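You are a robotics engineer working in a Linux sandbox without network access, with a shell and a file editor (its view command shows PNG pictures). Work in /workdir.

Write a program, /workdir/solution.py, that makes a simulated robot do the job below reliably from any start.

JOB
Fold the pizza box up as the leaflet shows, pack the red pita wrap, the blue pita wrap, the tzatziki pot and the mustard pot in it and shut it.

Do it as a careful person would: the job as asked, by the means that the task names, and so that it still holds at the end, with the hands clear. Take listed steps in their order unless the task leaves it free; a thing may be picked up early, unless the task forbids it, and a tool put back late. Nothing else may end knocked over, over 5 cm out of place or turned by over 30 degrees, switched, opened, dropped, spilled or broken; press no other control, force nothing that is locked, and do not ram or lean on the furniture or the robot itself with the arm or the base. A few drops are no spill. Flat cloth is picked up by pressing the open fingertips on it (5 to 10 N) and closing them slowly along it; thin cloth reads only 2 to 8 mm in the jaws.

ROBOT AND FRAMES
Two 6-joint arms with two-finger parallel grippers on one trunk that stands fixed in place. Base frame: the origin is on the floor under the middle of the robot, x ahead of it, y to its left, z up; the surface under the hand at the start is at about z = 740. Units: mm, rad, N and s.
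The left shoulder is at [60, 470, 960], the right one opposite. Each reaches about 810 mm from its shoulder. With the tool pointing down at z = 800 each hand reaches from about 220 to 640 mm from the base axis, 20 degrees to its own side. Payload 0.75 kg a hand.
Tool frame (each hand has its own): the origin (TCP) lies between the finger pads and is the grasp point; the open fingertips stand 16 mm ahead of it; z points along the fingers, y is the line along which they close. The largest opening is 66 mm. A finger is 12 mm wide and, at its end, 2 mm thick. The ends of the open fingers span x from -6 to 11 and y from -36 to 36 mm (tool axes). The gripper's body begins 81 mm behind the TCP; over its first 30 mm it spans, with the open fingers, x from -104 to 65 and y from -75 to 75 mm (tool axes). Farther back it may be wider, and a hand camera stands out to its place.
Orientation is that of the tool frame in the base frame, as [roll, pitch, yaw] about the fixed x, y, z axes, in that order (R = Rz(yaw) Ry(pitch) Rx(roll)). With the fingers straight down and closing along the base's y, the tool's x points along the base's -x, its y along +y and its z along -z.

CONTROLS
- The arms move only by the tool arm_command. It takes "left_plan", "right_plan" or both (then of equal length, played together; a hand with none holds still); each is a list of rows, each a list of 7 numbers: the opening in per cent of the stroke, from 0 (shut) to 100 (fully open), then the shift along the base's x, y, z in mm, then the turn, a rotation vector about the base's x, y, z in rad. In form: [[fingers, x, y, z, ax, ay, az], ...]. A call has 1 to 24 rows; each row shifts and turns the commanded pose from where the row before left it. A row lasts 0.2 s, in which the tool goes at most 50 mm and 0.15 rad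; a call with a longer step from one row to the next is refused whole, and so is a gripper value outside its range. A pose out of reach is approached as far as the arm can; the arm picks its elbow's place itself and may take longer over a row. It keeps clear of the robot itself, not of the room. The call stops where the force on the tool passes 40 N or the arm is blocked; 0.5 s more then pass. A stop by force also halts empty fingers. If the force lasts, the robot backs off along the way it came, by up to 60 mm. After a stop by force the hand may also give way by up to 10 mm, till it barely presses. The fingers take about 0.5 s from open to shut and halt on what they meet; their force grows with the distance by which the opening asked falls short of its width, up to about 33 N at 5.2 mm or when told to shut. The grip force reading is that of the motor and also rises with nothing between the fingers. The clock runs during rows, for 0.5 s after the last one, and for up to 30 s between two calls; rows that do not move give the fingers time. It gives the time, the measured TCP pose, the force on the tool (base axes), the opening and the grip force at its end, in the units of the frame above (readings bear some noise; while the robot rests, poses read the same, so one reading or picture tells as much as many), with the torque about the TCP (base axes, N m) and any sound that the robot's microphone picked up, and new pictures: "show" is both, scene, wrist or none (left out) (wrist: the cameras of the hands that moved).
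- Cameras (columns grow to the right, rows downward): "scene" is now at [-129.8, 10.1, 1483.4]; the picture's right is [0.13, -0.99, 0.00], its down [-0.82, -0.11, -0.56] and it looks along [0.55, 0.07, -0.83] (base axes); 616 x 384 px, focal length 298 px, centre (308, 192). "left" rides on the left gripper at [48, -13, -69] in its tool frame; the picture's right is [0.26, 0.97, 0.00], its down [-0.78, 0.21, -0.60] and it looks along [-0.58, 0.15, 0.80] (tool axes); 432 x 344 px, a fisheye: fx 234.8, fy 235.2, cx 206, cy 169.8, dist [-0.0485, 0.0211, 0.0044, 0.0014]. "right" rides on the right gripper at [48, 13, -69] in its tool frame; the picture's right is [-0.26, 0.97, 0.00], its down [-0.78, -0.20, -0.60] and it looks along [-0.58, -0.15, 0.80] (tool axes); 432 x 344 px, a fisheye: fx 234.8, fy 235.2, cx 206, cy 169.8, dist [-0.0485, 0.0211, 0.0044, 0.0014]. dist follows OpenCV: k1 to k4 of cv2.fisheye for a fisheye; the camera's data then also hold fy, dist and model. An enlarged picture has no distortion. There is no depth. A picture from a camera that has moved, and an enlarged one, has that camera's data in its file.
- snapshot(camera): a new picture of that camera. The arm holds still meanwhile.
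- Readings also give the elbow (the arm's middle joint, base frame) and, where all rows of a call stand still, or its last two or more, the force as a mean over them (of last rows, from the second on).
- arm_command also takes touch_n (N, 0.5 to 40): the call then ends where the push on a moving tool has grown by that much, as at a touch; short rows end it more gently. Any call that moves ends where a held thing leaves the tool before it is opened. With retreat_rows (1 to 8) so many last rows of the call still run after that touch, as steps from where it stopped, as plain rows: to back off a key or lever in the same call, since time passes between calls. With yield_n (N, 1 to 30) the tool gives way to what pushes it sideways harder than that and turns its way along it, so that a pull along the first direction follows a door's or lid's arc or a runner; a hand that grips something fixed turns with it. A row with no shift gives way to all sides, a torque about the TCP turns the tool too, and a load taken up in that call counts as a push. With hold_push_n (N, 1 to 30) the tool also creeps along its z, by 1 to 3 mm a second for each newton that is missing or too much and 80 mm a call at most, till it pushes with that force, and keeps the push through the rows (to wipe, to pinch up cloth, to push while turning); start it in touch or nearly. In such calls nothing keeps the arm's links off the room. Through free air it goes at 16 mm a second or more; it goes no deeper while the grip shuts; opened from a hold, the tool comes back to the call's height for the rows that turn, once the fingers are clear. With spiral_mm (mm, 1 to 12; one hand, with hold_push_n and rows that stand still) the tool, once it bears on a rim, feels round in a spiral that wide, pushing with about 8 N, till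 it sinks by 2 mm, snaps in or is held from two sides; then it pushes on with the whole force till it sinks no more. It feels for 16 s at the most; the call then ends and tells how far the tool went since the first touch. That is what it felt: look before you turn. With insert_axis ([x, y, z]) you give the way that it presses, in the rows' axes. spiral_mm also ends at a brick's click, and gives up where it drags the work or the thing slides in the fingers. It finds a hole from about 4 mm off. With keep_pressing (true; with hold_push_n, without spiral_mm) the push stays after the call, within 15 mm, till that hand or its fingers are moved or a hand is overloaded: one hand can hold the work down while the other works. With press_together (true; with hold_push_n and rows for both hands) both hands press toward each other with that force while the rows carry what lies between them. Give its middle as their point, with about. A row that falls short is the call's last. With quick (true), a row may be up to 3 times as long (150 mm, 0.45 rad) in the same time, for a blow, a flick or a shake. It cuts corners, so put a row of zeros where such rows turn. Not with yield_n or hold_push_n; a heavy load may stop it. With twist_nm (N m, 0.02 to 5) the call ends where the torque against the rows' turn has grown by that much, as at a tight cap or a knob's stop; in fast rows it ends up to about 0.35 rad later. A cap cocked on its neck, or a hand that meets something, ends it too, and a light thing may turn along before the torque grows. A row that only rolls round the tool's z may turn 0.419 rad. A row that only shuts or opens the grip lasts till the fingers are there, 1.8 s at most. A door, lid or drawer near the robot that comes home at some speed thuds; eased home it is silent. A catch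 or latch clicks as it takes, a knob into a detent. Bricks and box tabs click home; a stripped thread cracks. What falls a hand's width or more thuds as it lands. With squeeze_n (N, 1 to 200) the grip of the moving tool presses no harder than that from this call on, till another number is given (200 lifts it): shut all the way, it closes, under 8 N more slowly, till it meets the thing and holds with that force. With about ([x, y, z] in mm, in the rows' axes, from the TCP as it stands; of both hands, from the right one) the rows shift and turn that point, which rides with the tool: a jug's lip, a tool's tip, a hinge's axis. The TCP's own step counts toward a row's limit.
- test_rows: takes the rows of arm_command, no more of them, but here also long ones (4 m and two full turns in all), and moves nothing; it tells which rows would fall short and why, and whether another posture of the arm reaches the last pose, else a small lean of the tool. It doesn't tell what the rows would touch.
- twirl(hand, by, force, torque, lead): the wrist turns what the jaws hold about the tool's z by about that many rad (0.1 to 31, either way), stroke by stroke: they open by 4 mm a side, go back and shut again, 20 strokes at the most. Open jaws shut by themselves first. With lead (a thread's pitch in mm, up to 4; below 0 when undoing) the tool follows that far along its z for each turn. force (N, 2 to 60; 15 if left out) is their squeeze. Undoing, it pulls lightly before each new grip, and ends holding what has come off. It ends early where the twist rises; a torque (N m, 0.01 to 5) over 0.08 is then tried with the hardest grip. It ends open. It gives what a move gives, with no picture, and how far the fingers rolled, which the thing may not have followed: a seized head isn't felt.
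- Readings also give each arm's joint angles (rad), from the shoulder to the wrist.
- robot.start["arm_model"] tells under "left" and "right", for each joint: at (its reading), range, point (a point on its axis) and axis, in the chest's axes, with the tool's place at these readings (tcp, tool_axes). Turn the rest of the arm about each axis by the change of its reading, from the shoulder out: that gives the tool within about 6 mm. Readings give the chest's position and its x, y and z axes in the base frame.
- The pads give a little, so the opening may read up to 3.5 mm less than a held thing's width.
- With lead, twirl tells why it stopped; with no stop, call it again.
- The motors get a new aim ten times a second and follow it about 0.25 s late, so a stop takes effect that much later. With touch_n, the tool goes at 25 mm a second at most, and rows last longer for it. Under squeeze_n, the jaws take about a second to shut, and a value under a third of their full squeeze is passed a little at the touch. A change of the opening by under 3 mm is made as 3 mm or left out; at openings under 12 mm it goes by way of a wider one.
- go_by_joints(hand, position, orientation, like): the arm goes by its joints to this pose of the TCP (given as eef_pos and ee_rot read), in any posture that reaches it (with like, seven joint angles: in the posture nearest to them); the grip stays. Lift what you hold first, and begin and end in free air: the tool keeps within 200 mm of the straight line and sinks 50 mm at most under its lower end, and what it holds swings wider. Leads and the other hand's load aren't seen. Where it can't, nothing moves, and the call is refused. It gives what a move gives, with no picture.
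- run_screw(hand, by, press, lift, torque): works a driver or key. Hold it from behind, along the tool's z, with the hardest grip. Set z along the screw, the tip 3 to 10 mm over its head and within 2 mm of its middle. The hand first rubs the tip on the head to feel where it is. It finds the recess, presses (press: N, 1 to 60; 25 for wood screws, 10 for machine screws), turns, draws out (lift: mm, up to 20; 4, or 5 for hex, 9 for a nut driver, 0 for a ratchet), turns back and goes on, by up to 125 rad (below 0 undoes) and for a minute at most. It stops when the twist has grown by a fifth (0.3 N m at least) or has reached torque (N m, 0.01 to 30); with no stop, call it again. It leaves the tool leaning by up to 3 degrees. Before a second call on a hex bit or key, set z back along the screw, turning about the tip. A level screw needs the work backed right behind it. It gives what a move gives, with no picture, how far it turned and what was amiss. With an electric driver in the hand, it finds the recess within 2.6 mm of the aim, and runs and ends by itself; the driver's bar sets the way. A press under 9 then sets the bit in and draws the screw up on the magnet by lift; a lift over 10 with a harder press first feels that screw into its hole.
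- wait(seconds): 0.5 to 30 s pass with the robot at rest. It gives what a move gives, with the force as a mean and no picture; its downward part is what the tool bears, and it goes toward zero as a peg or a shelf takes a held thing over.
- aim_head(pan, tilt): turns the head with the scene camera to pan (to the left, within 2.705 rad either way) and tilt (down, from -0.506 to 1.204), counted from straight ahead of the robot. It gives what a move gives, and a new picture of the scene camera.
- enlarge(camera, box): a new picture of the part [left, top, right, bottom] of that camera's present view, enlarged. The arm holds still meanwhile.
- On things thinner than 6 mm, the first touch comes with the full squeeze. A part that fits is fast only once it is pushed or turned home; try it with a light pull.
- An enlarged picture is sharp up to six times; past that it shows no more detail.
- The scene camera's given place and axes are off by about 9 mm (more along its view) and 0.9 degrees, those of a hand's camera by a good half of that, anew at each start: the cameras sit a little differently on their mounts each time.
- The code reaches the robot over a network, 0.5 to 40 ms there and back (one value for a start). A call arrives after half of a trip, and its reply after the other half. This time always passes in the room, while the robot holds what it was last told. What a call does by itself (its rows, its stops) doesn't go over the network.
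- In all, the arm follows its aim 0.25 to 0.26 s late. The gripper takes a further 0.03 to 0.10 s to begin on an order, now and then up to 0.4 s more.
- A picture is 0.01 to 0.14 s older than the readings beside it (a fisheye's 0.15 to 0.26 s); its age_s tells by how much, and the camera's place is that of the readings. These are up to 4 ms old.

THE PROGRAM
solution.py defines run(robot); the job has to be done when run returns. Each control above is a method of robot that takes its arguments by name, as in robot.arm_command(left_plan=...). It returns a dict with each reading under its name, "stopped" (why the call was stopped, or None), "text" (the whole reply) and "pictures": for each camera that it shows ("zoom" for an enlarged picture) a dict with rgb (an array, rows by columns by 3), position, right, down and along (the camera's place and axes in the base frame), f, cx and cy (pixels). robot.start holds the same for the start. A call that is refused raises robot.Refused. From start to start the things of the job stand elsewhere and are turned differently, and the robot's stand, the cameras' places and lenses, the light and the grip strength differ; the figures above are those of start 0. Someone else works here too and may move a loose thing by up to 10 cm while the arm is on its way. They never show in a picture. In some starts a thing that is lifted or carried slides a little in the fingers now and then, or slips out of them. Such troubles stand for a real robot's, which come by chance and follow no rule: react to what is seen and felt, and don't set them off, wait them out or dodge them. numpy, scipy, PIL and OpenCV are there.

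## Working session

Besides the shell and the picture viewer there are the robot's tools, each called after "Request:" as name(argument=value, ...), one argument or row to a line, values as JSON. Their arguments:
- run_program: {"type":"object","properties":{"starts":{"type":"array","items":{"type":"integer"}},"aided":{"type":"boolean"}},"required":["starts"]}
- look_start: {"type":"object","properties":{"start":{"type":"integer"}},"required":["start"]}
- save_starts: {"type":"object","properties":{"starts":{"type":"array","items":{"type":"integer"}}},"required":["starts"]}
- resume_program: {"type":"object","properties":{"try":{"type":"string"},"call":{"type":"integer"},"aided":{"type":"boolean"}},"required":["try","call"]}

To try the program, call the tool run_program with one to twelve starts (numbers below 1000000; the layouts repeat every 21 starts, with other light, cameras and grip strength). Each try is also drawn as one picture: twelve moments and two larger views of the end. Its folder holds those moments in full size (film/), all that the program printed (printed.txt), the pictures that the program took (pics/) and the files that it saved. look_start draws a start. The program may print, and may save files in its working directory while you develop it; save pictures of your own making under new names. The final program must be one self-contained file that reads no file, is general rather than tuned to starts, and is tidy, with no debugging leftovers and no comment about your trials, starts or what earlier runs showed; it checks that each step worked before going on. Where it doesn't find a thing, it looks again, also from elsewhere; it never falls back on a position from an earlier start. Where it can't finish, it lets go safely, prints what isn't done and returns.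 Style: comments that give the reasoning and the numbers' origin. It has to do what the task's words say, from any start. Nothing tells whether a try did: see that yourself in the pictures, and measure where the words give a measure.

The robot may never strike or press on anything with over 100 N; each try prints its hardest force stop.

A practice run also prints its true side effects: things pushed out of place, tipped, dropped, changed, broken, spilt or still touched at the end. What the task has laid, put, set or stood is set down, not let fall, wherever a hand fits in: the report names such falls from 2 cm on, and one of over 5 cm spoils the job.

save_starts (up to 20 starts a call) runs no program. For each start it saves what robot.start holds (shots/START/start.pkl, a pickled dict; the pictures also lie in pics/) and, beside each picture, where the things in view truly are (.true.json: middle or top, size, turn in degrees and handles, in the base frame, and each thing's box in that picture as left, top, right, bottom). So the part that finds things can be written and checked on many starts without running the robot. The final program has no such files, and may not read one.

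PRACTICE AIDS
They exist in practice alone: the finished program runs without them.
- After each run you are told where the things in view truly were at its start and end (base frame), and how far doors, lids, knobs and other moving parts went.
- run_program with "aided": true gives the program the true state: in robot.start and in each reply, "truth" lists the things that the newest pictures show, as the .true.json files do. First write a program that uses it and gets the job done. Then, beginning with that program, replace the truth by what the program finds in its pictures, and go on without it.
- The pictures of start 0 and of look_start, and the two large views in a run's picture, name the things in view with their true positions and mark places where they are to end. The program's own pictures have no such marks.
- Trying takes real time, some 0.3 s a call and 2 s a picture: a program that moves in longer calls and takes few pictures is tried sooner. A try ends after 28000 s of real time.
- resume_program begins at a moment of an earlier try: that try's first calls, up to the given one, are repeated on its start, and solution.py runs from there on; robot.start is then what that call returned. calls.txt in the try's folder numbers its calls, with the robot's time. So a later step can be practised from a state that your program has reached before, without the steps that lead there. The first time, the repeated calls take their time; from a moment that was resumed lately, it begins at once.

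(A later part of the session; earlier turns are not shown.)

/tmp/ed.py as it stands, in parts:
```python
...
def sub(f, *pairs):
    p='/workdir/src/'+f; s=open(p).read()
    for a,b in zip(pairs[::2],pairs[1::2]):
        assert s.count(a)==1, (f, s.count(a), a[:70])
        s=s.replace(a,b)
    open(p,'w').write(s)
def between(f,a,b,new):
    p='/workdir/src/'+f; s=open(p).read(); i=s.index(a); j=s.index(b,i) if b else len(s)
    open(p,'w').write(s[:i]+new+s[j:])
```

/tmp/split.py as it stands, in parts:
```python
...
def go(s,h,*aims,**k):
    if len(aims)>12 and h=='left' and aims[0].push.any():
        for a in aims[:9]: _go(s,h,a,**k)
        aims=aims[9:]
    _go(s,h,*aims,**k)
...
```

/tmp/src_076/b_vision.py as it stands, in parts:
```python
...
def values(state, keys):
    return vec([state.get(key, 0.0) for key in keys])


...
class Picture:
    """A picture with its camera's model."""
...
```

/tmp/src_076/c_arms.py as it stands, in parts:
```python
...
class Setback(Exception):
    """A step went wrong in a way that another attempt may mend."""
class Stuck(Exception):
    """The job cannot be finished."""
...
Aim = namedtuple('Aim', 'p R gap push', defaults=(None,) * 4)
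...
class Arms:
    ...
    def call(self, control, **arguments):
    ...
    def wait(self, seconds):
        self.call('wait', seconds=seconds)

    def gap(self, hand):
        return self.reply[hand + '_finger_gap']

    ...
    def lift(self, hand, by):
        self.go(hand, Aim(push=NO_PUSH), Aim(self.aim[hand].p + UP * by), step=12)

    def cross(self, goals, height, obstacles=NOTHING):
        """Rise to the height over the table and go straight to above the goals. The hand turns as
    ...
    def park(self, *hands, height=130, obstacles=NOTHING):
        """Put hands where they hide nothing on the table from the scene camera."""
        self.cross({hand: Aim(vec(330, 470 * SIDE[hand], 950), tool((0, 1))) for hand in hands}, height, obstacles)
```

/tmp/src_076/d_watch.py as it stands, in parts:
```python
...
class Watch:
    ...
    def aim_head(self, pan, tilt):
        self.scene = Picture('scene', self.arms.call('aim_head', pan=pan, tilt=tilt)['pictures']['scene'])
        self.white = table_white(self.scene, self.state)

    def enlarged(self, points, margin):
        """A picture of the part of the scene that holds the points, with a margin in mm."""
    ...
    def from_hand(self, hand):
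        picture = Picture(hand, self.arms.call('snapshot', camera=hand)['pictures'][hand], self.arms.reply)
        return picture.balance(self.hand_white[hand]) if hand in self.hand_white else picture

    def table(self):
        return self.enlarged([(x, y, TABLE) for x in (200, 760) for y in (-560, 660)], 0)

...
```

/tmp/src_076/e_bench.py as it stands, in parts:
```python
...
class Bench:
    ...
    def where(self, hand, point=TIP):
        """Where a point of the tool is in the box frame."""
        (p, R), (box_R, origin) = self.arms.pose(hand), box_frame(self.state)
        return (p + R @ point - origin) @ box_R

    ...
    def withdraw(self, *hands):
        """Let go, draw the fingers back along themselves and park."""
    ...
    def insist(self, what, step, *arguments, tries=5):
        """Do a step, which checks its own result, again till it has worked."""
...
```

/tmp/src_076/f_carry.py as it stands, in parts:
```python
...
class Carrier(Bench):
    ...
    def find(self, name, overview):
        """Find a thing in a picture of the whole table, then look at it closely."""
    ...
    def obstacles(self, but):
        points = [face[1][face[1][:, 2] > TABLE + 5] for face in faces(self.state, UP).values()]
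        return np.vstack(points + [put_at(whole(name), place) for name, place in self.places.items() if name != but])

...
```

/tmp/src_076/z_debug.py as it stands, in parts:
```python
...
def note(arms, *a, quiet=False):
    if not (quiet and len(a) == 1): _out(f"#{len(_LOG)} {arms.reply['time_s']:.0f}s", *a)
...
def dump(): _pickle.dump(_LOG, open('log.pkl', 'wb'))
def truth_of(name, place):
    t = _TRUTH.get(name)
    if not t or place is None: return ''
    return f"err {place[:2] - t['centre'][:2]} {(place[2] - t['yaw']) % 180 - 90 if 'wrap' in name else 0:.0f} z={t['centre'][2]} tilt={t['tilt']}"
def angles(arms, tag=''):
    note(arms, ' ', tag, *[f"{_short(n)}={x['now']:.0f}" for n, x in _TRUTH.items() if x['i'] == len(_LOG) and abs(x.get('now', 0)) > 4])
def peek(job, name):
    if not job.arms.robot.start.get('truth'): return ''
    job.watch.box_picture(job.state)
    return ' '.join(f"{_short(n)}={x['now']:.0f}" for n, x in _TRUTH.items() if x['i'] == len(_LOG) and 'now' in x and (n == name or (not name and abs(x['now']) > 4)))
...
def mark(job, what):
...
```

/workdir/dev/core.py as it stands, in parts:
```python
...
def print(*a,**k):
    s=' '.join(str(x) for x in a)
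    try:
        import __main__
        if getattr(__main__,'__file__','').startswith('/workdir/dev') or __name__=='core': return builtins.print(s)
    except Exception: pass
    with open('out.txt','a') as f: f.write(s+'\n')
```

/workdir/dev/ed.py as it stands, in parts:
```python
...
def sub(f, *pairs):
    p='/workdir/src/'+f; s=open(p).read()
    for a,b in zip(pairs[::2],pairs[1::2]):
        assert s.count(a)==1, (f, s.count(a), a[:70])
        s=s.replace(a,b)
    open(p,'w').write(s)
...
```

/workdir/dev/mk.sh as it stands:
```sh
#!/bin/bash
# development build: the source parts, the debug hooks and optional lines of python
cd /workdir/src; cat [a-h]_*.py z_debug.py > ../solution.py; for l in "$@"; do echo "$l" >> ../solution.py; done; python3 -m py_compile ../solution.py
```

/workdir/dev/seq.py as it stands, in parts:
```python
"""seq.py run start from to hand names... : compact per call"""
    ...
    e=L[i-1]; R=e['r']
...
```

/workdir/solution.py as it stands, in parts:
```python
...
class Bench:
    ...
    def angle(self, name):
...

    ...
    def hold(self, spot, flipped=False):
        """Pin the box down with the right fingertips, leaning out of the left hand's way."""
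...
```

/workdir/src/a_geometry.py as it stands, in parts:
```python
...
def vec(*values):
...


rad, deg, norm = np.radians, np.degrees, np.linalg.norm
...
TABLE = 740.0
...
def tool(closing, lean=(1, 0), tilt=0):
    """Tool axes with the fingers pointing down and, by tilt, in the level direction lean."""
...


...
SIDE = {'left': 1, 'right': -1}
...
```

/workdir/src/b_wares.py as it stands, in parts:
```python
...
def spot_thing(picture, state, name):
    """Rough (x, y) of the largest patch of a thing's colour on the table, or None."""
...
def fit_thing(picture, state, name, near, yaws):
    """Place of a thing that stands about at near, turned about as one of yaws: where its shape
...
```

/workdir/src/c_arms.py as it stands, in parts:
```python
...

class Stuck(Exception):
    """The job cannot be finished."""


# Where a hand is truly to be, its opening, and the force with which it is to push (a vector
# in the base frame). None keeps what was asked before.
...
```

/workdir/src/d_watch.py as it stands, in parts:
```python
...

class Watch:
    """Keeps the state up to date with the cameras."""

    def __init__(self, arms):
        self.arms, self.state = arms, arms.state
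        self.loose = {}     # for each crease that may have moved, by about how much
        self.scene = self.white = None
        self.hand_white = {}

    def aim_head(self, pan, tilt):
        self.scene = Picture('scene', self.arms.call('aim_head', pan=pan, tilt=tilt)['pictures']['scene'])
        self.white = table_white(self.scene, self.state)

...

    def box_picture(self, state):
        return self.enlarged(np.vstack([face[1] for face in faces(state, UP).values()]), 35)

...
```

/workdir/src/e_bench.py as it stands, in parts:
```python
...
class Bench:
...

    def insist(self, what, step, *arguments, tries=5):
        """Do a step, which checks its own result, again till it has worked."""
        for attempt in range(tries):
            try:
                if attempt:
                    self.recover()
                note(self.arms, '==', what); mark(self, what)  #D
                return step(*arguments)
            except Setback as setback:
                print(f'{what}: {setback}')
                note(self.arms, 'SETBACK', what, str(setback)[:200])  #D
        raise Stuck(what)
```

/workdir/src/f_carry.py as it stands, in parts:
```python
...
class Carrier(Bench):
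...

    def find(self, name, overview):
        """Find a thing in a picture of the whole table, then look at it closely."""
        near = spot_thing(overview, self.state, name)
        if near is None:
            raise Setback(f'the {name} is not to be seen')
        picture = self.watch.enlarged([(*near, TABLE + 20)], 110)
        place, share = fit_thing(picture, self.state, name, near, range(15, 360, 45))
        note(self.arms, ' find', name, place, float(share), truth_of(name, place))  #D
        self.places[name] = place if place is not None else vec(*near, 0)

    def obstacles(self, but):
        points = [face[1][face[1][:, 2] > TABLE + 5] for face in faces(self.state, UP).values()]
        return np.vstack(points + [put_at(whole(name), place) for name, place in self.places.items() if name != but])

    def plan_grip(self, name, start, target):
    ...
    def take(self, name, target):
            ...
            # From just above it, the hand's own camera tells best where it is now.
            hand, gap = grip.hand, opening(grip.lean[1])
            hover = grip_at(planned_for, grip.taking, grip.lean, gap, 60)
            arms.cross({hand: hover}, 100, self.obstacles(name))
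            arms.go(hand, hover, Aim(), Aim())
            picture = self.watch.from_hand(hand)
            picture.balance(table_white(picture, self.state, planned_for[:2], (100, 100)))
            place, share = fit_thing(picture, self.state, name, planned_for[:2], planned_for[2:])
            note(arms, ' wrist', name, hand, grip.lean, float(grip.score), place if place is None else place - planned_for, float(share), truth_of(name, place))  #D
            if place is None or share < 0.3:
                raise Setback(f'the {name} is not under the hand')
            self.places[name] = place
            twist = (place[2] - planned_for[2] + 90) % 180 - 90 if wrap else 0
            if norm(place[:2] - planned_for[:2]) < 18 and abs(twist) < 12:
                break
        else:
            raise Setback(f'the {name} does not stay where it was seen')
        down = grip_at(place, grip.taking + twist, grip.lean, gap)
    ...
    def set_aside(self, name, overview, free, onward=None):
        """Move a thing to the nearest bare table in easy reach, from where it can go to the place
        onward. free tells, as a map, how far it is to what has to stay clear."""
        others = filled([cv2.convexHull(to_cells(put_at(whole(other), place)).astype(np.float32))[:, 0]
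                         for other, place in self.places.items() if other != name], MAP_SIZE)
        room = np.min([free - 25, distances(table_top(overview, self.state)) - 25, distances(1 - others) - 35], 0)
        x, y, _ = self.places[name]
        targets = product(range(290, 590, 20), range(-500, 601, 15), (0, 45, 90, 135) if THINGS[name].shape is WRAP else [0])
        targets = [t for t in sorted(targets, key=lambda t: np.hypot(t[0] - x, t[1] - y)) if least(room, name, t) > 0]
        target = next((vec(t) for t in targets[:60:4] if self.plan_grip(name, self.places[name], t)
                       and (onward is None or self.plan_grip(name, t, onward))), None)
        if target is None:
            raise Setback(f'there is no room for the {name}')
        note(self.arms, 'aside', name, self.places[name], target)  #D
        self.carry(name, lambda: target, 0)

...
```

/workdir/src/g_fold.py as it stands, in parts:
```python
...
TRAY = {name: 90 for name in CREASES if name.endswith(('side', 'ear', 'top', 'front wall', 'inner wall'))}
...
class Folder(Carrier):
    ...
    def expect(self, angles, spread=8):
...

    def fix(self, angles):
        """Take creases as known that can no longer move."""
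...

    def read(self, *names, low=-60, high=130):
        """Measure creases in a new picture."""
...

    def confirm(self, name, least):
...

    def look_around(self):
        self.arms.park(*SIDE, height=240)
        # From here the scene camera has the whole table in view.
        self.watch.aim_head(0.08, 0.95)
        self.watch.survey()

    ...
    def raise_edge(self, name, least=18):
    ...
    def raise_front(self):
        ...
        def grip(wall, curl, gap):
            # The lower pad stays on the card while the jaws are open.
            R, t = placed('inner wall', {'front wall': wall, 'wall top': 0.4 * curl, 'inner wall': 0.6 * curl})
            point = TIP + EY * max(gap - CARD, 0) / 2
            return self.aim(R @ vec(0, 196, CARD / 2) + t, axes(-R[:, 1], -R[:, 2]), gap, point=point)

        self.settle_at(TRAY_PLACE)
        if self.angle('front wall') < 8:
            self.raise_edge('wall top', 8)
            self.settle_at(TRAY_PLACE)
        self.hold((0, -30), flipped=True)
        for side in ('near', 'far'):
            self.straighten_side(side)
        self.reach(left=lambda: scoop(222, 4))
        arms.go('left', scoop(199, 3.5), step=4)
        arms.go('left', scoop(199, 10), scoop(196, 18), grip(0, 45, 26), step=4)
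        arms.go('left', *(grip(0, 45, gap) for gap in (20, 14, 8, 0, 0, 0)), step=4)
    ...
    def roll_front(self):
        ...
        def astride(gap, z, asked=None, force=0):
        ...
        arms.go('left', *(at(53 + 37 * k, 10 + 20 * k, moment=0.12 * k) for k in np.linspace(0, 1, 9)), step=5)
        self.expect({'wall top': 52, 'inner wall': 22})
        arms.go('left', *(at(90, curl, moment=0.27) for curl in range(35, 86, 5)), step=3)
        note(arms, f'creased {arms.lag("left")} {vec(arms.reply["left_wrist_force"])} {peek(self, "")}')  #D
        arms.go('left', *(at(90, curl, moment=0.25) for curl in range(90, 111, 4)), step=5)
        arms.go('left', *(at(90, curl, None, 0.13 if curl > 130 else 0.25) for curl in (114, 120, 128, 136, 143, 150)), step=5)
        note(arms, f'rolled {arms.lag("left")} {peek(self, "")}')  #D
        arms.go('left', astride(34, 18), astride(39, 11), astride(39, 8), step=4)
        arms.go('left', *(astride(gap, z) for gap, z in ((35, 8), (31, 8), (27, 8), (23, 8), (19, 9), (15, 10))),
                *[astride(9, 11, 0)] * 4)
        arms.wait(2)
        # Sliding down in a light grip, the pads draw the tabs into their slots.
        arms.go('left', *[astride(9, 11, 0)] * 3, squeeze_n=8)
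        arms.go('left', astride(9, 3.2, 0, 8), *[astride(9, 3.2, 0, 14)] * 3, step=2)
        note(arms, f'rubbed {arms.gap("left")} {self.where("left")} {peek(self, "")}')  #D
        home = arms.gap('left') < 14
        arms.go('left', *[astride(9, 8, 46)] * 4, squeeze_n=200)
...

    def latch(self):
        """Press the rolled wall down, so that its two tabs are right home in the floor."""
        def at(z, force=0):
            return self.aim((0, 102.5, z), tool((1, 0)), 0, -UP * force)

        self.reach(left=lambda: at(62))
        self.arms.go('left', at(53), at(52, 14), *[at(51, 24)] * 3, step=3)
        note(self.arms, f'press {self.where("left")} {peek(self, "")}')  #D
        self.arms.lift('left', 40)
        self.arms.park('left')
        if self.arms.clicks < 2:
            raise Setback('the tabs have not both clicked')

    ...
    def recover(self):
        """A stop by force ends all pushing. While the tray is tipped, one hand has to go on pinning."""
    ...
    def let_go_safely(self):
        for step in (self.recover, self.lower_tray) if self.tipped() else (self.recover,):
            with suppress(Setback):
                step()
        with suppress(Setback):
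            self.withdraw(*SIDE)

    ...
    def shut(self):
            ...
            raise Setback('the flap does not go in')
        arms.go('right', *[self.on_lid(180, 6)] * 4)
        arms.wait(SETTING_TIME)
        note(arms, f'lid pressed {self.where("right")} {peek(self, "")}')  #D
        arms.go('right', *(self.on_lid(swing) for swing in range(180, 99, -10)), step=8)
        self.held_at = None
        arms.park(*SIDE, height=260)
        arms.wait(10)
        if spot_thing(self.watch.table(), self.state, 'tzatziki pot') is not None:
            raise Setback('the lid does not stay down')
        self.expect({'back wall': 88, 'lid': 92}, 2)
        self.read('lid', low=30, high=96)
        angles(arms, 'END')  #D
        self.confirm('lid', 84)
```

```bash
cd /workdir; for d in runs/07[0-6]_*; do if [ -f $d/out.txt ]; then echo "$d: $(grep -E 'pry wall top' $d/out.txt | sed -E 's/.*\[38: //' | tr '\n' ';') $(grep -E 'front grip|creased|rolled|rubbed' $d/out.txt | sed -E 's/^#[0-9]+ [0-9]+s //; s/\[[^]]*\]//g; s/(N|F)(Fear|Bear|side)=[0-9]+//g; s/ +/ /g' | tr '\n' ';') $(grep -B0 -E 'HEARD' $d/out.txt | sed -E 's/ [0-9]+s HEARD//' | tr '\n' ' ' | cut -c1-80)"; fi; done | cut -c1-330
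```

```text
runs/070_start16:   
runs/071_start16:   
runs/072_start16:   
runs/073_start16:   
runs/074_start0: g=52.1 d=8 50.5] Wtop=8; front grip 2.0 Iwall=15;creased Iwall=16 Wtop=76 Fwall=88 ;creased Iwall=33 Wtop=81 Fwall=68 ;rolled Iwall=98 Wtop=32 Fwall=91 ;rubbed 40.9 Iwall=79 Wtop=42 Fwall=61 ;creased Iwall=68 Wtop=54 Fwall=52 ; 
runs/074_start1: g=50.2 d=7 50.2] Wtop=7; front grip 2.2 Iwall=16;creased Iwall=17 Wtop=82 Fwall=86 ;rolled Iwall=47 Wtop=98 Fwall=88 ;rubbed 8.9 Iwall=100 Wtop=81 Fwall=90 ; #428 click, click 
runs/074_start10: g=47.7 d=8 47.5] Wtop=0; front grip 2.1 Iwall=26;creased Iwall=29 Wtop=65 Fwall=90 ;rolled Iwall=47 Wtop=97 Fwall=88 ;rubbed 9.0 Iwall=100 Wtop=80 Fwall=90 ; #416 click, click 
runs/074_start11: g=40.0 d=5 39.8] Wtop=1;g=49.1 d=9 48.9] Wtop=1; front grip 1.8 Iwall=29;creased Iwall=32 Wtop=67 Fwall=91 ;rolled Iwall=51 Wtop=97 Fwall=88 ;rubbed 8.8 Iwall=100 Wtop=80 Fwall=90 ; #470 click, click 
runs/074_start12:   
runs/074_start15: g=52.0 d=9 52.0] Wtop=3; front grip 2.0 Iwall=25;creased Iwall=29 Wtop=69 Fwall=86 ;rolled Iwall=47 Wtop=97 Fwall=88 ;rubbed 8.8 Iwall=100 Wtop=80 Fwall=90 ; #425 click, click 
runs/074_start19: g=51.0 d=9 50.0] Wtop=6; front grip 2.2 Iwall=19;creased Iwall=21 Wtop=75 Fwall=88 ;rolled Iwall=48 Wtop=98 Fwall=89 ;rubbed 9.0 Iwall=101 Wtop=80 Fwall=90 ; #441 click, click 
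runs/074_start2: g=39.4 d=5 39.4] Wtop=1;g=38.5 d=5 38.3] Wtop=-0;g=50.6 d=11 50.6] Wtop=10; front grip 2.0 Iwall=11;creased Iwall=10 Wtop=81 Fwall=83 ;rolled Iwall=44 Wtop=98 Fwall=90 ;rubbed 9.0 Iwall=100 Wtop=80 Fwall=90 ; #499 click, click 
runs/074_start6: g=49.4 d=5 49.3] Wtop=1; front grip 2.2 Iwall=26;creased Iwall=32 Wtop=65 Fwall=86 ;rolled Iwall=46 Wtop=97 Fwall=88 ;rubbed 9.0 Iwall=100 Wtop=80 Fwall=90 ; #452 click, click 
runs/074_start7: g=49.3 d=11 49.1] Wtop=1; front grip 1.9 Iwall=27;creased Iwall=29 Wtop=67 Fwall=88 ;rolled Iwall=48 Wtop=97 Fwall=88 ;rubbed 8.3 Iwall=108 Wtop=72 Fwall=90 ; #473 click, click 
runs/075_start0:  creased Iwall=15 Wtop=80 Fwall=90 ;rolled Iwall=47 Wtop=98 Fwall=90 ;creased Iwall=29 Wtop=84 Fwall=79 ;rolled Iwall=50 Wtop=98 Fwall=90 ;rubbed 8.9 Iwall=100 Wtop=80 Fwall=90 ; #436 click, click 
runs/076_start45:   
runs/076_start46: g=49.0 d=0 48.8] Wtop=1; front grip 2.0 Iwall=27;creased Iwall=32 Wtop=63 Fwall=85 ;rolled Iwall=46 Wtop=97 Fwall=88 ;rubbed 9.0 Iwall=100 Wtop=81 Fwall=90 ; #433 click, click 
runs/076_start47: g=49.5 d=8 49.3] Wtop=1; front grip 2.4 Iwall=25;creased Iwall=28 Wtop=68 Fwall=89 ;rolled Iwall=48 Wtop=97 Fwall=88 ;rubbed 8.8 Iwall=100 Wtop=80 Fwall=90 ; #428 click, click 
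runs/076_start50: g=50.5 d=6 50.4] Wtop=9; front grip 2.5 Iwall=13;creased Iwall=13 Wtop=82 Fwall=88 ;rolled Iwall=48 Wtop=98 Fwall=90 ;rubbed 8.8 Iwall=100 Wtop=80 Fwall=90 ; #437 click, click 
runs/076_start51: g=49.3 d=7 49.1] Wtop=1; front grip 1.9 Iwall=28;creased Iwall=33 Wtop=71 Fwall=88 ;rolled Iwall=50 Wtop=97 Fwall=88 ;rubbed 8.4 Iwall=106 Wtop=74 Fwall=90 ; #471 click, click 
runs/076_start54: g=40.0 d=10 39.8] Wtop=1;g=49.4 d=7 49.3] Wtop=1; front grip 2.0 Iwall=28;creased Iwall=31 Wtop=65 Fwall=88 ;rolled Iwall=49 Wtop=97 Fwall=88 ;rubbed 8.9 Iwall=100 Wtop=80 Fwall=90 ; #498 click, click 
runs/076_start55: g=49.2 d=8 48.9] Wtop=1;g=45.9 d=5 45.9] Wtop=1; front grip 1.8 Iwall=37;creased Iwall=58 Wtop=45 Fwall=90 ;rolled Iwall=72 Wtop=80 Fwall=88 ;rubbed 8.7 Iwall=110 Wtop=70 Fwall=90 ; 
runs/076_start56:   
runs/076_start58:   
runs/076_start59: g=50.5 d=5 50.5] Wtop=7; front grip 1.9 Iwall=17;creased Iwall=18 Wtop=80 Fwall=84 ;rolled Iwall=48 Wtop=98 Fwall=90 ;rubbed 8.7 Iwall=100 Wtop=80 Fwall=90 ; #440 click, click 
runs/076_start60: g=49.3 d=9 49.0] Wtop=1; front grip 2.0 Iwall=26;creased Iwall=28 Wtop=67 Fwall=89 ;rolled Iwall=51 Wtop=97 Fwall=88 ;rubbed 8.9 Iwall=100 Wtop=80 Fwall=90 ; #447 click, click 
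runs/076_start62: g=49.8 d=7 49.8] Wtop=6; front grip 2.0 Iwall=20;creased Iwall=20 Wtop=74 Fwall=90 ;rolled Iwall=47 Wtop=98 Fwall=90 ;rubbed 8.8 Iwall=100 Wtop=80 Fwall=90 ; #435 click, click 
```

```bash
cd /workdir; sed -n 1,210p src/a_geometry.py | grep -n -A75 'CARD' | sed -n 1,110p
```

```text
140:CARD = 3.2      # thickness
141-Panel = namedtuple('Panel', 'parent hinge out corners')
142-
143-
144-def blank_panels():
145-    """The blank's panels as measured flat: each with the panel it hangs on, a point of that
146-    crease, the direction from the crease to its free edge, and its corners."""
147-    def both(half):
148-        return half + [(-x, y) for x, y in half[::-1]]
149-
150-    panels = {
151-        'floor': (None, (0, 0), (0, 1), both([(101.5, 106.5), (101.5, -106.5)])),
152-        'front wall': ('floor', (0, 106.5), (0, 1), both([(103, 155.7), (103, 106.5)])),
153-        'wall top': ('front wall', (0, 155.7), (0, 1), both([(99.6, 162.4), (99.8, 155.7)])),
154-        'inner wall': ('wall top', (0, 162.4), (0, 1),
155-                       both([(40, 211), (41, 214), (73, 214), (74, 211), (96.5, 211), (99.6, 162.4)])),
156-        'back wall': ('floor', (0, -106.5), (0, -1), both([(103, -106.5), (103, -155.6)])),
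157-        'lid': ('back wall', (0, -155.6), (0, -1), both([(98.3, -155.6), (98.3, -359.5)])),
158-        'lid flap': ('lid', (0, -358.6), (0, -1), both([(91.8, -358.6), (80.5, -400.5)]))}
159-    for side, s in (('far', 1), ('near', -1)):
160-        def mirror(corners):
161-            return [(s * x, y) for x, y in corners][::s]
162-
163-        wall = side + ' side'
164-        panels[wall] = ('floor', (s * 101.5, 0), (s, 0),
165-                        mirror([(151.2, 104), (151.2, -104), (101.5, -104), (101.5, 104)]))
166-        panels[side + ' front ear'] = (wall, (s * 127, 103.3), (0, 1), mirror(
167-            [(105, 164.5), (140.5, 164.5), (149.7, 144), (149.7, 103.3), (104.7, 103.3)]))
168-        panels[side + ' back ear'] = (wall, (s * 127, -103.3), (0, -1), mirror(
169-            [(149.7, -103.3), (149.7, -141), (140.5, -161), (104.5, -161), (104.7, -103.3)]))
170-        panels[side + ' wing'] = ('lid', (s * 97, -270), (s, 0), mirror(
171-            [(97, -162.5), (108, -167), (119, -178), (130, -193), (138.2, -208), (138.2, -337.5), (97, -352.5)]))
172:    return {name: Panel(parent, vec(*hinge, CARD / 2), vec(*out, 0), vec(corners))
173-            for name, (parent, hinge, out, corners) in panels.items()}
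174-
175-
176-PANELS = blank_panels()
177-CREASES = [name for name in PANELS if name != 'floor']
178-
179-
180-def placed(name, angles):
181-    """Rotation and shift that take a panel from the flat blank to its place in the box frame.
182-    The angle "tray" tips all but the back wall and the lid backwards about that wall's crease."""
183-    panel = PANELS[name]
184-    if panel.parent is None:
185-        R, hinge = turn(EX, angles.get('tray', 0)), PANELS['back wall'].hinge
186-        return R, hinge - R @ hinge
187-    R0, t0 = placed(panel.parent, angles)
188-    angle = angles.get(name, 0) + (angles.get('tray', 0) if name == 'back wall' else 0)
189-    R = turn(vec(panel.out[1], -panel.out[0], 0), angle)
190-    return R0 @ R, R0 @ (panel.hinge - R @ panel.hinge) + t0
191-
192-
193-def box_frame(state):
194-    """Axes and origin of the box frame in the base frame."""
195-    return turn(UP, state['yaw']), vec(state['x'], state['y'], TABLE)
196-
197-
198-def rim(corners, step=4):
199-    """Points along a clockwise polygon, its direction at each, and which are clear of a corner."""
200-    points, along, plain = [], [], []
201-    for a, b in zip(corners, np.roll(corners, -1, 0)):
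202-        n = int(norm(b - a) / step) + 1
203-        points += [a + (b - a) * k / n for k in range(n)]
204-        along += [unit(b - a)] * n
205-        plain += [k > 0 for k in range(n)]
206-    flat = np.zeros(len(points))
207-    return np.c_[points, flat], np.c_[along, flat], np.array(plain)
208-
209-
210-RIMS = {name: rim(panel.corners) for name, panel in PANELS.items()}
```

```bash
cd /workdir; for d in runs/07[4-6]_*; do if [ -f $d/out.txt ]; then echo "$d: $(grep -A1 -E 'pry wall top' $d/out.txt | grep 'look!' | sed -E 's/.*q=([0-9.]+) \[[^]]*\]//' | tr '\n' ';')"; fi; done | cut -c1-200; sed -n '/^def crease_angle/,/^def /p' src/b_vision.py; python3 dev/seq.py 76 55 514 537 left Fwall Wtop Iwall 2>&1 | head -50;  python3 dev/seq.py 76 51 455 475 left Fwall Wtop Iwall 2>&1 | head -50
```

```text
runs/074_start0:  Wtop=14/8;
runs/074_start1:  Wtop=8/7;
runs/074_start10:  Wtop=13/0 Iwall=0/13;
runs/074_start11:  Wtop=1/1; Wtop=12/1 Iwall=0/15;
runs/074_start12: 
runs/074_start15:  Wtop=15/3 Iwall=0/13;
runs/074_start19:  Wtop=10/6 Nside=107/83;
runs/074_start2:  Wtop=2/1; Wtop=2/-0; Wtop=10/10;
runs/074_start6:  Wtop=12/1 Iwall=0/14;
runs/074_start7:  Wtop=10/1 Iwall=0/13;
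runs/075_start0: 
runs/076_start45: 
runs/076_start46:  Wtop=11/1 Iwall=0/13;
runs/076_start47:  Wtop=13/1 Iwall=0/13;
runs/076_start50:  Wtop=10/9;
runs/076_start51:  Wtop=15/1 Iwall=0/15;
runs/076_start54:  Wtop=3/0; Wtop=14/1 Iwall=0/14;
runs/076_start55:  Wtop=7/1 Iwall=0/13; Wtop=9/1 Iwall=0/25;
runs/076_start56: 
runs/076_start58: 
runs/076_start59:  Wtop=12/7;
runs/076_start60:  Wtop=11/1 Iwall=0/13;
runs/076_start62:  Wtop=12/6;
def crease_angle(picture, state, name, candidates):
    """Of the candidate angles for a crease, the one that best explains the picture."""
    evidence = (2 * picture.card - 1) * (1 - picture.hidden)
    dashes = np.minimum(picture.dashes, 0.12) * (1 - picture.hidden)
    pose, panel = picture.pose(state), PANELS.get(name)

    def score(angle):
        trial = {**state, name: angle}
        total = (evidence * silhouette(picture, trial)).sum()
        if panel:
            R, t = panel_frames(trial, [name])[name]
            cut = RIMS[name][0][(RIMS[name][0] - panel.hinge) @ panel.out > 8] + UP * CARD / 2
            total += 150 * sample(dashes, picture.project(cut @ R.T + t, pose)).sum()
        return total

    return float(max(candidates, key=score))


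# The table's top as a map of MAP_STEP mm a cell, rows along x and columns along y.
MAP_CORNER, MAP_STEP, MAP_SIZE = vec(90, -660), 3.0, (460, 240)


def table_map(picture, image, state, height=0):
#515 tip 1,200,115 lag -0,-1,-0 g50 F -4,1,-0 Fwall=46 Wtop=-1 Iwall=20 
#516 tip 2,198,46 lag -1,1,-0 g50 F 1,1,2 Fwall=46 Wtop=-1 Iwall=20 
#517 tip 0,197,31 lag 1,2,-0 g50 F 2,-0,2 Fwall=46 Wtop=-1 Iwall=20 
#518 tip -1,122,60 lag 1,-0,1 g50 F -4,4,4 Fwall=90 Wtop=2 Iwall=29 
#519 tip -1,112,54 lag 2,-1,2 g50 F -0,1,13 Fwall=90 Wtop=44 Iwall=58 
#521 tip -1,93,40 lag 2,-5,2 g50 F -4,3,6 Fwall=91 Wtop=64 Iwall=56 
#522 tip 1,93,23 lag -0,-1,-2 g30 F 0,-4,5 Fwall=88 Wtop=80 Iwall=72 
#524 tip 1,85,9 lag -0,1,-1 g39 F -4,1,3 Fwall=87 Wtop=78 Iwall=66 
#525 tip -0,99,7 lag 1,3,4 g8 F 7,-10,-9 Fwall=90 Wtop=70 Iwall=110 
#526w tip -1,99,7 lag 1,2,4 g8 F 5,-10,-11 Fwall=90 Wtop=70 Iwall=110 
#527 tip -1,99,7 lag 1,2,4 g9 F 5,-6,-10 Fwall=90 Wtop=70 Iwall=110 
#528 tip -1,99,6 lag 1,2,-2 g9 F 3,-5,10 Fwall=90 Wtop=70 Iwall=110 
#530 tip -2,103,5 lag 2,-2,3 g46 F 0,-2,-5 Fwall=88 Wtop=64 Iwall=98 
#531 tip -1,103,76 lag 1,-2,2 g46 F -1,-0,-4 Fwall=51 Wtop=42 Iwall=64 
#532 tip -0,104,147 lag 1,-3,1 g46 F -1,-0,-3 Fwall=51 Wtop=42 Iwall=64 
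#533 tip 0,104,149 lag 0,-2,-1 g46 F 1,0,-3 Fwall=51 Wtop=42 Iwall=64 
#534 tip -78,325,195 lag 1,-2,-1 g46 F 4,-0,-0 Fwall=51 Wtop=42 Iwall=64 
#535 tip -78,325,194 lag 1,-2,-0 g46 F 4,-1,-1 Fwall=51 Wtop=42 Iwall=64 
#537 tip 0,104,115 lag 1,-3,-1 g0 F -4,3,0 Fwall=51 Wtop=42 Iwall=64 
#455 tip 1,103,8 lag -1,1,3 g8 F 6,-9,-10 Fwall=90 Wtop=70 Iwall=110 
#456w tip 0,103,8 lag -0,1,3 g8 F 4,-8,-11 Fwall=90 Wtop=70 Iwall=110 
#457 tip 0,103,8 lag 0,1,3 g8 F 3,-7,-10 Fwall=90 Wtop=70 Iwall=110 
#458 tip 0,103,8 lag -0,1,-5 g8 F -2,-2,16 Fwall=90 Wtop=74 Iwall=106 
#460 tip -1,107,6 lag 1,-3,2 g46 F 1,-1,-3 Fwall=90 Wtop=75 Iwall=104 
#461 tip 0,107,76 lag -0,-3,2 g46 F -0,-0,-4 Fwall=90 Wtop=75 Iwall=104 
#462 tip -0,108,147 lag 0,-3,1 g46 F 1,-0,-3 Fwall=90 Wtop=75 Iwall=104 
#463 tip 1,108,148 lag -1,-3,-0 g46 F 2,-1,-3 Fwall=90 Wtop=76 Iwall=103 
#464 tip -68,346,193 lag 0,-4,1 g46 F 5,0,-1 Fwall=90 Wtop=76 Iwall=103 
#465 tip -68,346,193 lag 1,-4,1 g46 F 4,-1,-0 Fwall=90 Wtop=76 Iwall=103 
#467 tip 3,108,112 lag 0,-4,2 g0 F -4,3,-0 Fwall=90 Wtop=76 Iwall=103 
#469 tip 4,107,76 lag -1,-3,1 g0 F -0,1,2 Fwall=90 Wtop=76 Iwall=103 
#470 tip 4,103,62 lag -1,0,0 g0 F 1,-0,3 Fwall=90 Wtop=76 Iwall=103 
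#471 tip 3,104,52 lag 0,-1,-1 g0 F 3,-3,24 Fwall=89 Wtop=90 Iwall=90 click, click
#473 tip 3,105,90 lag -0,-1,1 g0 F -0,1,-3 Fwall=89 Wtop=90 Iwall=89 
#474 tip -66,342,192 lag -1,1,2 g0 F 5,1,-0 Fwall=89 Wtop=90 Iwall=89 
```

```bash
cd /workdir; cat > /tmp/e1.py <<'EOF'
exec(open('/workdir/dev/ed.py').read())
G,F,E,C,D,H=['/workdir/src/'+n+'.py' for n in ('g_fold','f_carry','e_bench','c_arms','d_watch','h_run')]
sub(G,"self.raise_edge('wall top', 8)","self.raise_edge('wall top', 5)")
between(G,"        arms.go('left', *(astride(gap, z) for gap, z in ((35, 8)","    def latch(self):",'''        arms.go('left', *(astride(gap, z) for gap, z in ((35, 8), (31, 8), (27, 8), (23, 8), (19, 10), (15, 14), (12, 18))),
                *[astride(9, 21, 0)] * 4)
        arms.wait(2)
        # Sliding down in a light grip, the pads draw the tabs into their slots.
        arms.go('left', *[astride(9, 21, 0)] * 3, squeeze_n=8)
        note(arms, f'pinched {arms.gap("left")} {self.where("left")} {peek(self, "")}')  #D
        arms.go('left', astride(9, 5, 0, 8), *[astride(9, 5, 0, 14)] * 3, step=2)
        note(arms, f'rubbed {arms.gap("left")} {self.where("left")} {vec(arms.reply["left_wrist_force"])} {peek(self, "")}')  #D
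        arms.go('left', *[astride(9, 8, 46)] * 4, squeeze_n=200)
        arms.lift('left', 70)
        self.withdraw(*SIDE)
        # Unless its tabs hold it, the wall springs back to these angles.
        self.expect({'wall top': 50, 'inner wall': 60})
        self.read('front wall', low=30, high=95)
        self.confirm('front wall', 78)
        self.fix(TRAY)

''')
sub(G,"""        if spot_thing(self.watch.table(), self.state, 'tzatziki pot') is not None:
""","""        pot = spot_thing(self.watch.table(), self.state, 'tzatziki pot')
        if pot is not None and norm(pot - values(self.state, ('x', 'y'))) < 100:
""")
sub(G,"""        # From here the scene camera has the whole table in view.
        self.watch.aim_head(0.08, 0.95)
""","""        self.watch.turn_head()
""")
between(D,"    def aim_head(self, pan, tilt):","        self.white = table_white","""    def turn_head(self):
        \"\"\"Turn to the next of the head's aims.\"\"\"
        pan, tilt = HEAD_AIMS[self.turns % len(HEAD_AIMS)]
        self.turns += 1
        self.scene = Picture('scene', self.arms.call('aim_head', pan=pan, tilt=tilt)['pictures']['scene'])
""")
sub(D,"class Watch:","""# Pans and tilts from which the scene camera has the whole table in view.
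HEAD_AIMS = (0.08, 0.95), (0.16, 0.9), (0, 1)


class Watch:""","        self.hand_white = {}\n","        self.hand_white, self.turns = {}, 0\n",
"    def box_picture(self, state):",'''    def other_views(self):
        """More pictures of the table: its quarters enlarged, then through the hands' cameras."""
        for x, y in product((320, 620), (-280, 360)):
            yield self.enlarged([(x, y, TABLE)], 330)
        for hand, x, y in product(SIDE, (330, 470), (450, 150)):
            self.arms.cross({hand: Aim(vec(x, y * SIDE[hand], TABLE + 220), tool((0, 1)))}, 220)
            self.arms.wait(0.5)
            picture = self.from_hand(hand)
            self.arms.park(hand, height=220)
            yield picture

    def box_picture(self, state):''')
between(F,"    def find(self, name, overview):","    def obstacles(",'''    def find(self, name, overview):
        """Find a thing in a picture of the whole table, or else from elsewhere, and look at it closely."""
        for picture in chain([overview], self.watch.other_views()):
            near = spot_thing(picture, self.state, name)
            if near is not None:
                close = self.watch.enlarged([(*near, TABLE + 20)], 110) if picture.camera == 'scene' else picture
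                place, share = fit_thing(close, self.state, name, near, range(15, 360, 45))
                note(self.arms, ' find', name, place, f'{share:.2f}', truth_of(name, place))  #D
                if share > 0.25:
                    self.places[name] = place
                    return
        raise Setback(f'the {name} is not to be seen')

''')
sub(F,"place if place is None else place - planned_for, float(share)","place - planned_for, f'{share:.2f}'","if place is None or share < 0.3:","if share < 0.4:","targets[:60:4]","targets[:240:4]")
between(E,"    def insist(self","        raise Stuck(what)",'''    def insist(self, what, step, *arguments, tries=5):
        """Do a step, which checks its own result, again till it has worked. Tells whether it has."""
        for attempt in range(tries):
            try:
                if attempt:
                    self.recover()
                note(self.arms, '==', what); mark(self, what)  #D
                step(*arguments)
                return True
            except Exception as setback:    # also one not foreseen must not leave a hand in the box
                print(f'{what}: {setback}')
                note(self.arms, 'SETBACK', what, str(setback)[:200] if isinstance(setback, Setback) else __import__('traceback').format_exc())  #D
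''')
sub(E,"        raise Stuck(what)","        return False")
sub(C,'''class Stuck(Exception):
    """The job cannot be finished."""


''','')
sub(G,"            with suppress(Setback):\n                step()\n        with suppress(Setback):","            with suppress(Exception):\n                step()\n        with suppress(Exception):")
s=open(H).read(); i=s.index("    try:\n"); open(H,'w').write(s[:i]+'''    while todo and job.insist(*todo[0]):
        todo.pop(0)
    if todo:
        job.let_go_safely()
        print('Not done:', ', '.join(step[0] for step in todo))
    dump()  #D
''')
EOF
cat dev/ed.py; python3 /tmp/e1.py; sed -n 1,40p src/a_geometry.py; grep -n "class Picture" -A32 src/b_vision.py; grep -n "Stuck\|aim_head" src/*.py dev/mock*; cat dev/mockall.sh
```

```text
import re
def sub(f, *pairs):
    p='/workdir/src/'+f; s=open(p).read()
    for a,b in zip(pairs[::2],pairs[1::2]):
        assert s.count(a)==1, (f, s.count(a), a[:70])
        s=s.replace(a,b)
    open(p,'w').write(s)
def between(f,a,b,new):
    p='/workdir/src/'+f; s=open(p).read(); i=s.index(a); j=s.index(b,i) if b else len(s)
    open(p,'w').write(s[:i]+new+s[j:])
"""Fold a pizza box as its leaflet shows, pack two wraps and two pots in it and shut it.

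Units are mm, N and s. Angles of creases and of the tool are in degrees, joint angles and
rotation vectors in rad.

The box frame has its origin on the table under the middle of the box's floor. Y points to
the front wall and X to the far side; the box is worked on with X along the robot's x.
"""
import re
from collections import namedtuple
from contextlib import suppress
from itertools import product

import cv2
import numpy as np
from scipy.ndimage import map_coordinates
from scipy.optimize import minimize
from scipy.spatial.transform import Rotation


# ------------------------------------------------------------------------------ geometry

def vec(*values):
    return np.array(values[0] if len(values) == 1 else values, float)


rad, deg, norm = np.radians, np.degrees, np.linalg.norm
EX, EY, UP = np.eye(3)
TABLE = 740.0


def unit(v):
    return vec(v) / norm(v)


def rot(v):
    """Matrix of a rotation vector."""
    return cv2.Rodrigues(vec(v))[0]


21:class Picture:
22-    """A picture with its camera's model."""
23-
24-    def __init__(self, camera, data, reply=None):
25-        self.camera, self.data = camera, data
26-        self.position = vec(data['position'])
27-        self.axes = vec(data['right'], data['down'], data['along']).T
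28-        self.size = vec(data['rgb'].shape[1::-1])
29-        if camera in SIDE:
30-            p, R = read_pose(reply, camera)
31-            self.joints = inverse(camera, p, R)
32-            self.position, self.axes = R.T @ (self.position - p), R.T @ self.axes
33-
34-    def pose(self, state):
35-        """Place and axes of the camera, corrected by the state."""
36-        p, R = self.position, self.axes
37-        if self.camera in SIDE:
38-            tcp, hand = forward(self.camera, self.joints + values(state, OFFSET[self.camera]))
39-            p, R = tcp + hand @ p, hand @ R
40-        error = values(state, MOUNT[self.camera])
41-        return p + R @ error[:3], R @ rot(error[3:])
42-
43-    def project(self, points, pose):
44-        c, d = self.data, (points - pose[0]) @ pose[1]
45-        if c.get('model') == 'fisheye':
46-            r = np.hypot(d[..., 0], d[..., 1]) + 1e-9
47-            angle = np.minimum(np.arctan2(r, d[..., 2]), 1.7)
48-            scale = angle * np.polyval([*c['dist'][::-1], 1], angle ** 2) / r
49-        else:
50-            scale = 1 / d[..., 2]
51-        return d[..., :2] * scale[..., None] * (c['f'], c.get('fy', c['f'])) + (c['cx'], c['cy'])
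52-
53-    def shows(self, uv, margin=4):
src/c_arms.py:9:class Stuck(Exception):
src/d_watch.py:14:    def aim_head(self, pan, tilt):
src/d_watch.py:15:        self.scene = Picture('scene', self.arms.call('aim_head', pan=pan, tilt=tilt)['pictures']['scene'])
src/e_bench.py:210:        raise Stuck(what)
src/g_fold.py:48:        self.watch.aim_head(0.08, 0.95)
src/h_run.py:32:    except Stuck:
src/x_collect.py:4:        arms.park(*SIDE, height=240); w.aim_head(0.08, 0.95)
dev/mock2.py:35:Watch.look=look; Watch.aim_head=lambda *a:None; Watch.table=lambda *a:None; Watch.from_hand=lambda *a:types.SimpleNamespace(balance=lambda w:0)
cd /workdir; (python3 dev/mock2.py "range(0,11)" > /tmp/m1 2>&1 & python3 dev/mock2.py "range(11,21)" > /tmp/m2 2>&1; wait); cat /tmp/m1 /tmp/m2 | uniq | sed -e 's/ pita wrap//g; s/ pot//g; s/\(\.[0-9]\)[0-9]\{4,\}/\1/; s/ hands 50//; s/ clear True//; s/ things 50//' | tr -s ' ' | tr '\n' ';' | sed 's/;\([0-9]\)/\n\1/g' | cut -c1-330Traceback (most recent call last):
  File "/tmp/e1.py", line 3, in <module>
    sub(G,"self.raise_edge('wall top', 8)","self.raise_edge('wall top', 5)")
    ~~~^^^^^^^^^^^^^^^^^^^^^^^^^^^^^^^^^^^^^^^^^^^^^^^^^^^^^^^^^^^^^^^^^^^^^
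  File "<string>", line 3, in sub
FileNotFoundError: [Errno 2] No such file or directory: '/workdir/src//workdir/src/g_fold.py'
```

```bash
cd /workdir; python3 - <<'EOF'
s=open('/tmp/e1.py').read()
s=s.replace("['/workdir/src/'+n+'.py' for","[n+'.py' for").replace("s=open(H).read()","H='/workdir/src/'+H; s=open(H).read()")
s=s.replace("""        self.withdraw(*SIDE)
        # Unless its tabs hold it, the wall springs back to these angles.
        self.expect({'wall top': 50, 'inner wall': 60})
        self.read('front wall', low=30, high=95)
        self.confirm('front wall', 78)
        self.fix(TRAY)

''')""","""        if not self.front_holds():
            raise Setback('the tabs do not catch')

    def front_holds(self):
        \"\"\"Whether the tabs hold the rolled front wall up. Without them it springs back half way.\"\"\"
        self.withdraw(*SIDE)
        self.read('front wall', low=30, high=95)
        if self.angle('front wall') < 78:
            return False
        self.fix(TRAY)
        return True

''')
sub(G,'''        arms.wait(2)
''','''        self.expect({'wall top': 50, 'inner wall': 60})
        arms.wait(2)
''','''        self.hold((0, -30), flipped=True)
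        rolled = 0
        if self.angle('wall top') > 30:
            # It has been begun before.
            self.read('wall top', low=0, high=80)
            rolled = self.angle('wall top') + self.angle('inner wall')
''','''        rolled = 0
        if self.angle('wall top') > 30:
            # It has been begun before.
            if self.front_holds():
                return
            self.read('wall top', low=0, high=80)
            rolled = self.angle('wall top') + self.angle('inner wall')
        self.hold((0, -30), flipped=True)
''')
sub('a_geometry.py','import product','import chain, product')""")
open('/tmp/e1.py','w').write(s)
EOF
python3 /tmp/e1.py; sed -i 's/Watch.aim_head=/Watch.turn_head=/' dev/mock2.py; bash dev/mk.sh "RESUME=('076_start55',514); UNTIL='latch the tabs'"; grep -n "Stuck" src/*.py; python3 -m pyflakes solution.py 2>&1 | head
```

```text
python3.13: No module named pyflakes
```

Request:
resume_program(
  try="076_start55",
  call=514,
  aided=true,
)

```text
start 55: the program ran to its end; ended at 1110 s after 160 calls; force stops 0; side effects: none; picture: runs/078_start55/film.png
truly, at the start (base frame, mm): pizza box middle [449.0, 230.0, 741.0], turned 162.0 degrees; red pita wrap middle [610.0, 482.0, 757.0], turned 23.0 degrees; pizza box inside top [449.0, 228.0, 743.0], turned 162.0 degrees; blue pita wrap middle [562.0, -295.0, 757.0], turned -140.0 degrees; tzatziki pot middle [309.0, 533.0, 756.0], turned 174.0 degrees; mustard pot middle [367.0, -238.0, 756.0], turned 73.0 degrees; pizza box right lid wing middle [259.0, 17.0, 741.0], turned to 0.0 degrees (shut 90.0, open 0.0); pizza box lid middle [371.0, -15.0, 741.0], turned to 0.0 degrees (shut 90.0, open 0.0); pizza box right back ear middle [289.0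, 144.0, 741.0], turned to 0.0 degrees (shut 90.0, open 0.0); pizza box lid flap middle [334.0, -131.0, 741.0], turned to 0.0 degrees (shut 90.0, open 0.0); pizza box back wall middle [409.0, 105.0, 741.0], turned to -0.0 degrees (shut 90.0, open 0.0); pizza box right front ear middle [369.0, 395.0, 741.0], turned to -0.0 degrees (shut 90.0, open 0.0); pizza box wall top middle [498.0, 382.0, 741.0], turned to 0.0 degrees (shut 90.0, open 0.0); pizza box front wall middle [489.0, 355.0, 741.0], turned to -0.0 degrees (shut 90.0, open 0.0); pizza box inner wall middle [506.0, 408.0, 741.0], turned to 0.0 degrees (shut 90.0, open 0.0); pizza box left lid wing middle [481.0, -54.0, 741.0], turned to 0.0 degrees (shut 90.0, open 0.0)
truly, at the end (base frame, mm): pizza box middle [380.0, 159.0, 741.0], turned -178.0 degrees; red pita wrap middle [610.0, 482.0, 757.0], turned 23.0 degrees; pizza box inside top [380.0, 157.0, 743.0], turned -178.0 degrees; blue pita wrap middle [513.0, -391.0, 757.0], turned 90.0 degrees; tzatziki pot middle [309.0, 533.0, 756.0], turned 174.0 degrees; mustard pot middle [373.0, -391.0, 756.0], turned 52.0 degrees; pizza box wall top middle [376.0, 296.0, 783.0], turned to 30.9 degrees (shut 90.0, open 0.0); pizza box inner wall middle [376.0, 276.0, 799.0], turned to 67.2 degrees (shut 90.0, open 0.0); pizza box front wall middle [376.0, 281.0, 761.0], turned to 51.3 degrees (shut 90.0, open 0.0); pizza box right front ear middle [305.0, 260.0, 765.0], turned to 88.6 degrees (shut 90.0, open 0.0); pizza box left front ear middle [448.0, 265.0, 765.0], turned to 88.6 degrees (shut 90.0, open 0.0); pizza box lid flap middle [393.0, -220.0, 742.0], turned to 0.1 degrees (shut 90.0, open 0.0); pizza box right side middle [280.0, 155.0, 766.0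], turned to 91.9 degrees (shut 90.0, open 0.0); pizza box left side middle [481.0, 162.0, 766.0], turned to 91.9 degrees (shut 90.0, open 0.0); pizza box right lid wing middle [273.0, -106.0, 742.0], turned to 0.1 degrees (shut 90.0, open 0.0); pizza box lid middle [389.0, -98.0, 741.0], turned to -0.0 degrees (shut 90.0, open 0.0)
truly, parts that move: pizza box right lid wing turns from 90 (shut) to 0 (open) degrees: 0 at the start, 0 to 0.2 on the way, 0.1 at the end; pizza box lid turns from 90 (shut) to 0 (open) degrees: 0 at the start, -0.5 to 0 on the way, -0 at the end; pizza box right back ear turns from 90 (shut) to 0 (open) degrees: 0 at the start, -73.9 to 149.1 on the way, 87.5 at the end; pizza box lid flap turns from 90 (shut) to 0 (open) degrees: 0 at the start, 0 to 0.3 on the way, 0.1 at the end; pizza box back wall turns from 90 (shut) to 0 (open) degrees: -0 at the start, -0 to 2.2 on the way, -0 at the end; pizza box right front ear turns from 90 (shut) to 0 (open) degrees: -0 at the start, -74 to 128.9 on the way, 88.6 at the end; pizza box wall top turns from 90 (shut) to 0 (open) degrees: 0 at the start, -1.2 to 87.6 on the way, 30.9 at the end; pizza box front wall turns from 90 (shut) to 0 (open) degrees: -0 at the start, -0.2 to 90.6 on the way, 51.3 at the end
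roll the front wall over: the tabs do not catch
roll the front wall over: the tabs do not catch
roll the front wall over: the tabs do not catch
roll the front wall over: the tabs do not catch
roll the front wall over: the tabs do not catch
Not done: roll the front wall over, latch the tabs
```

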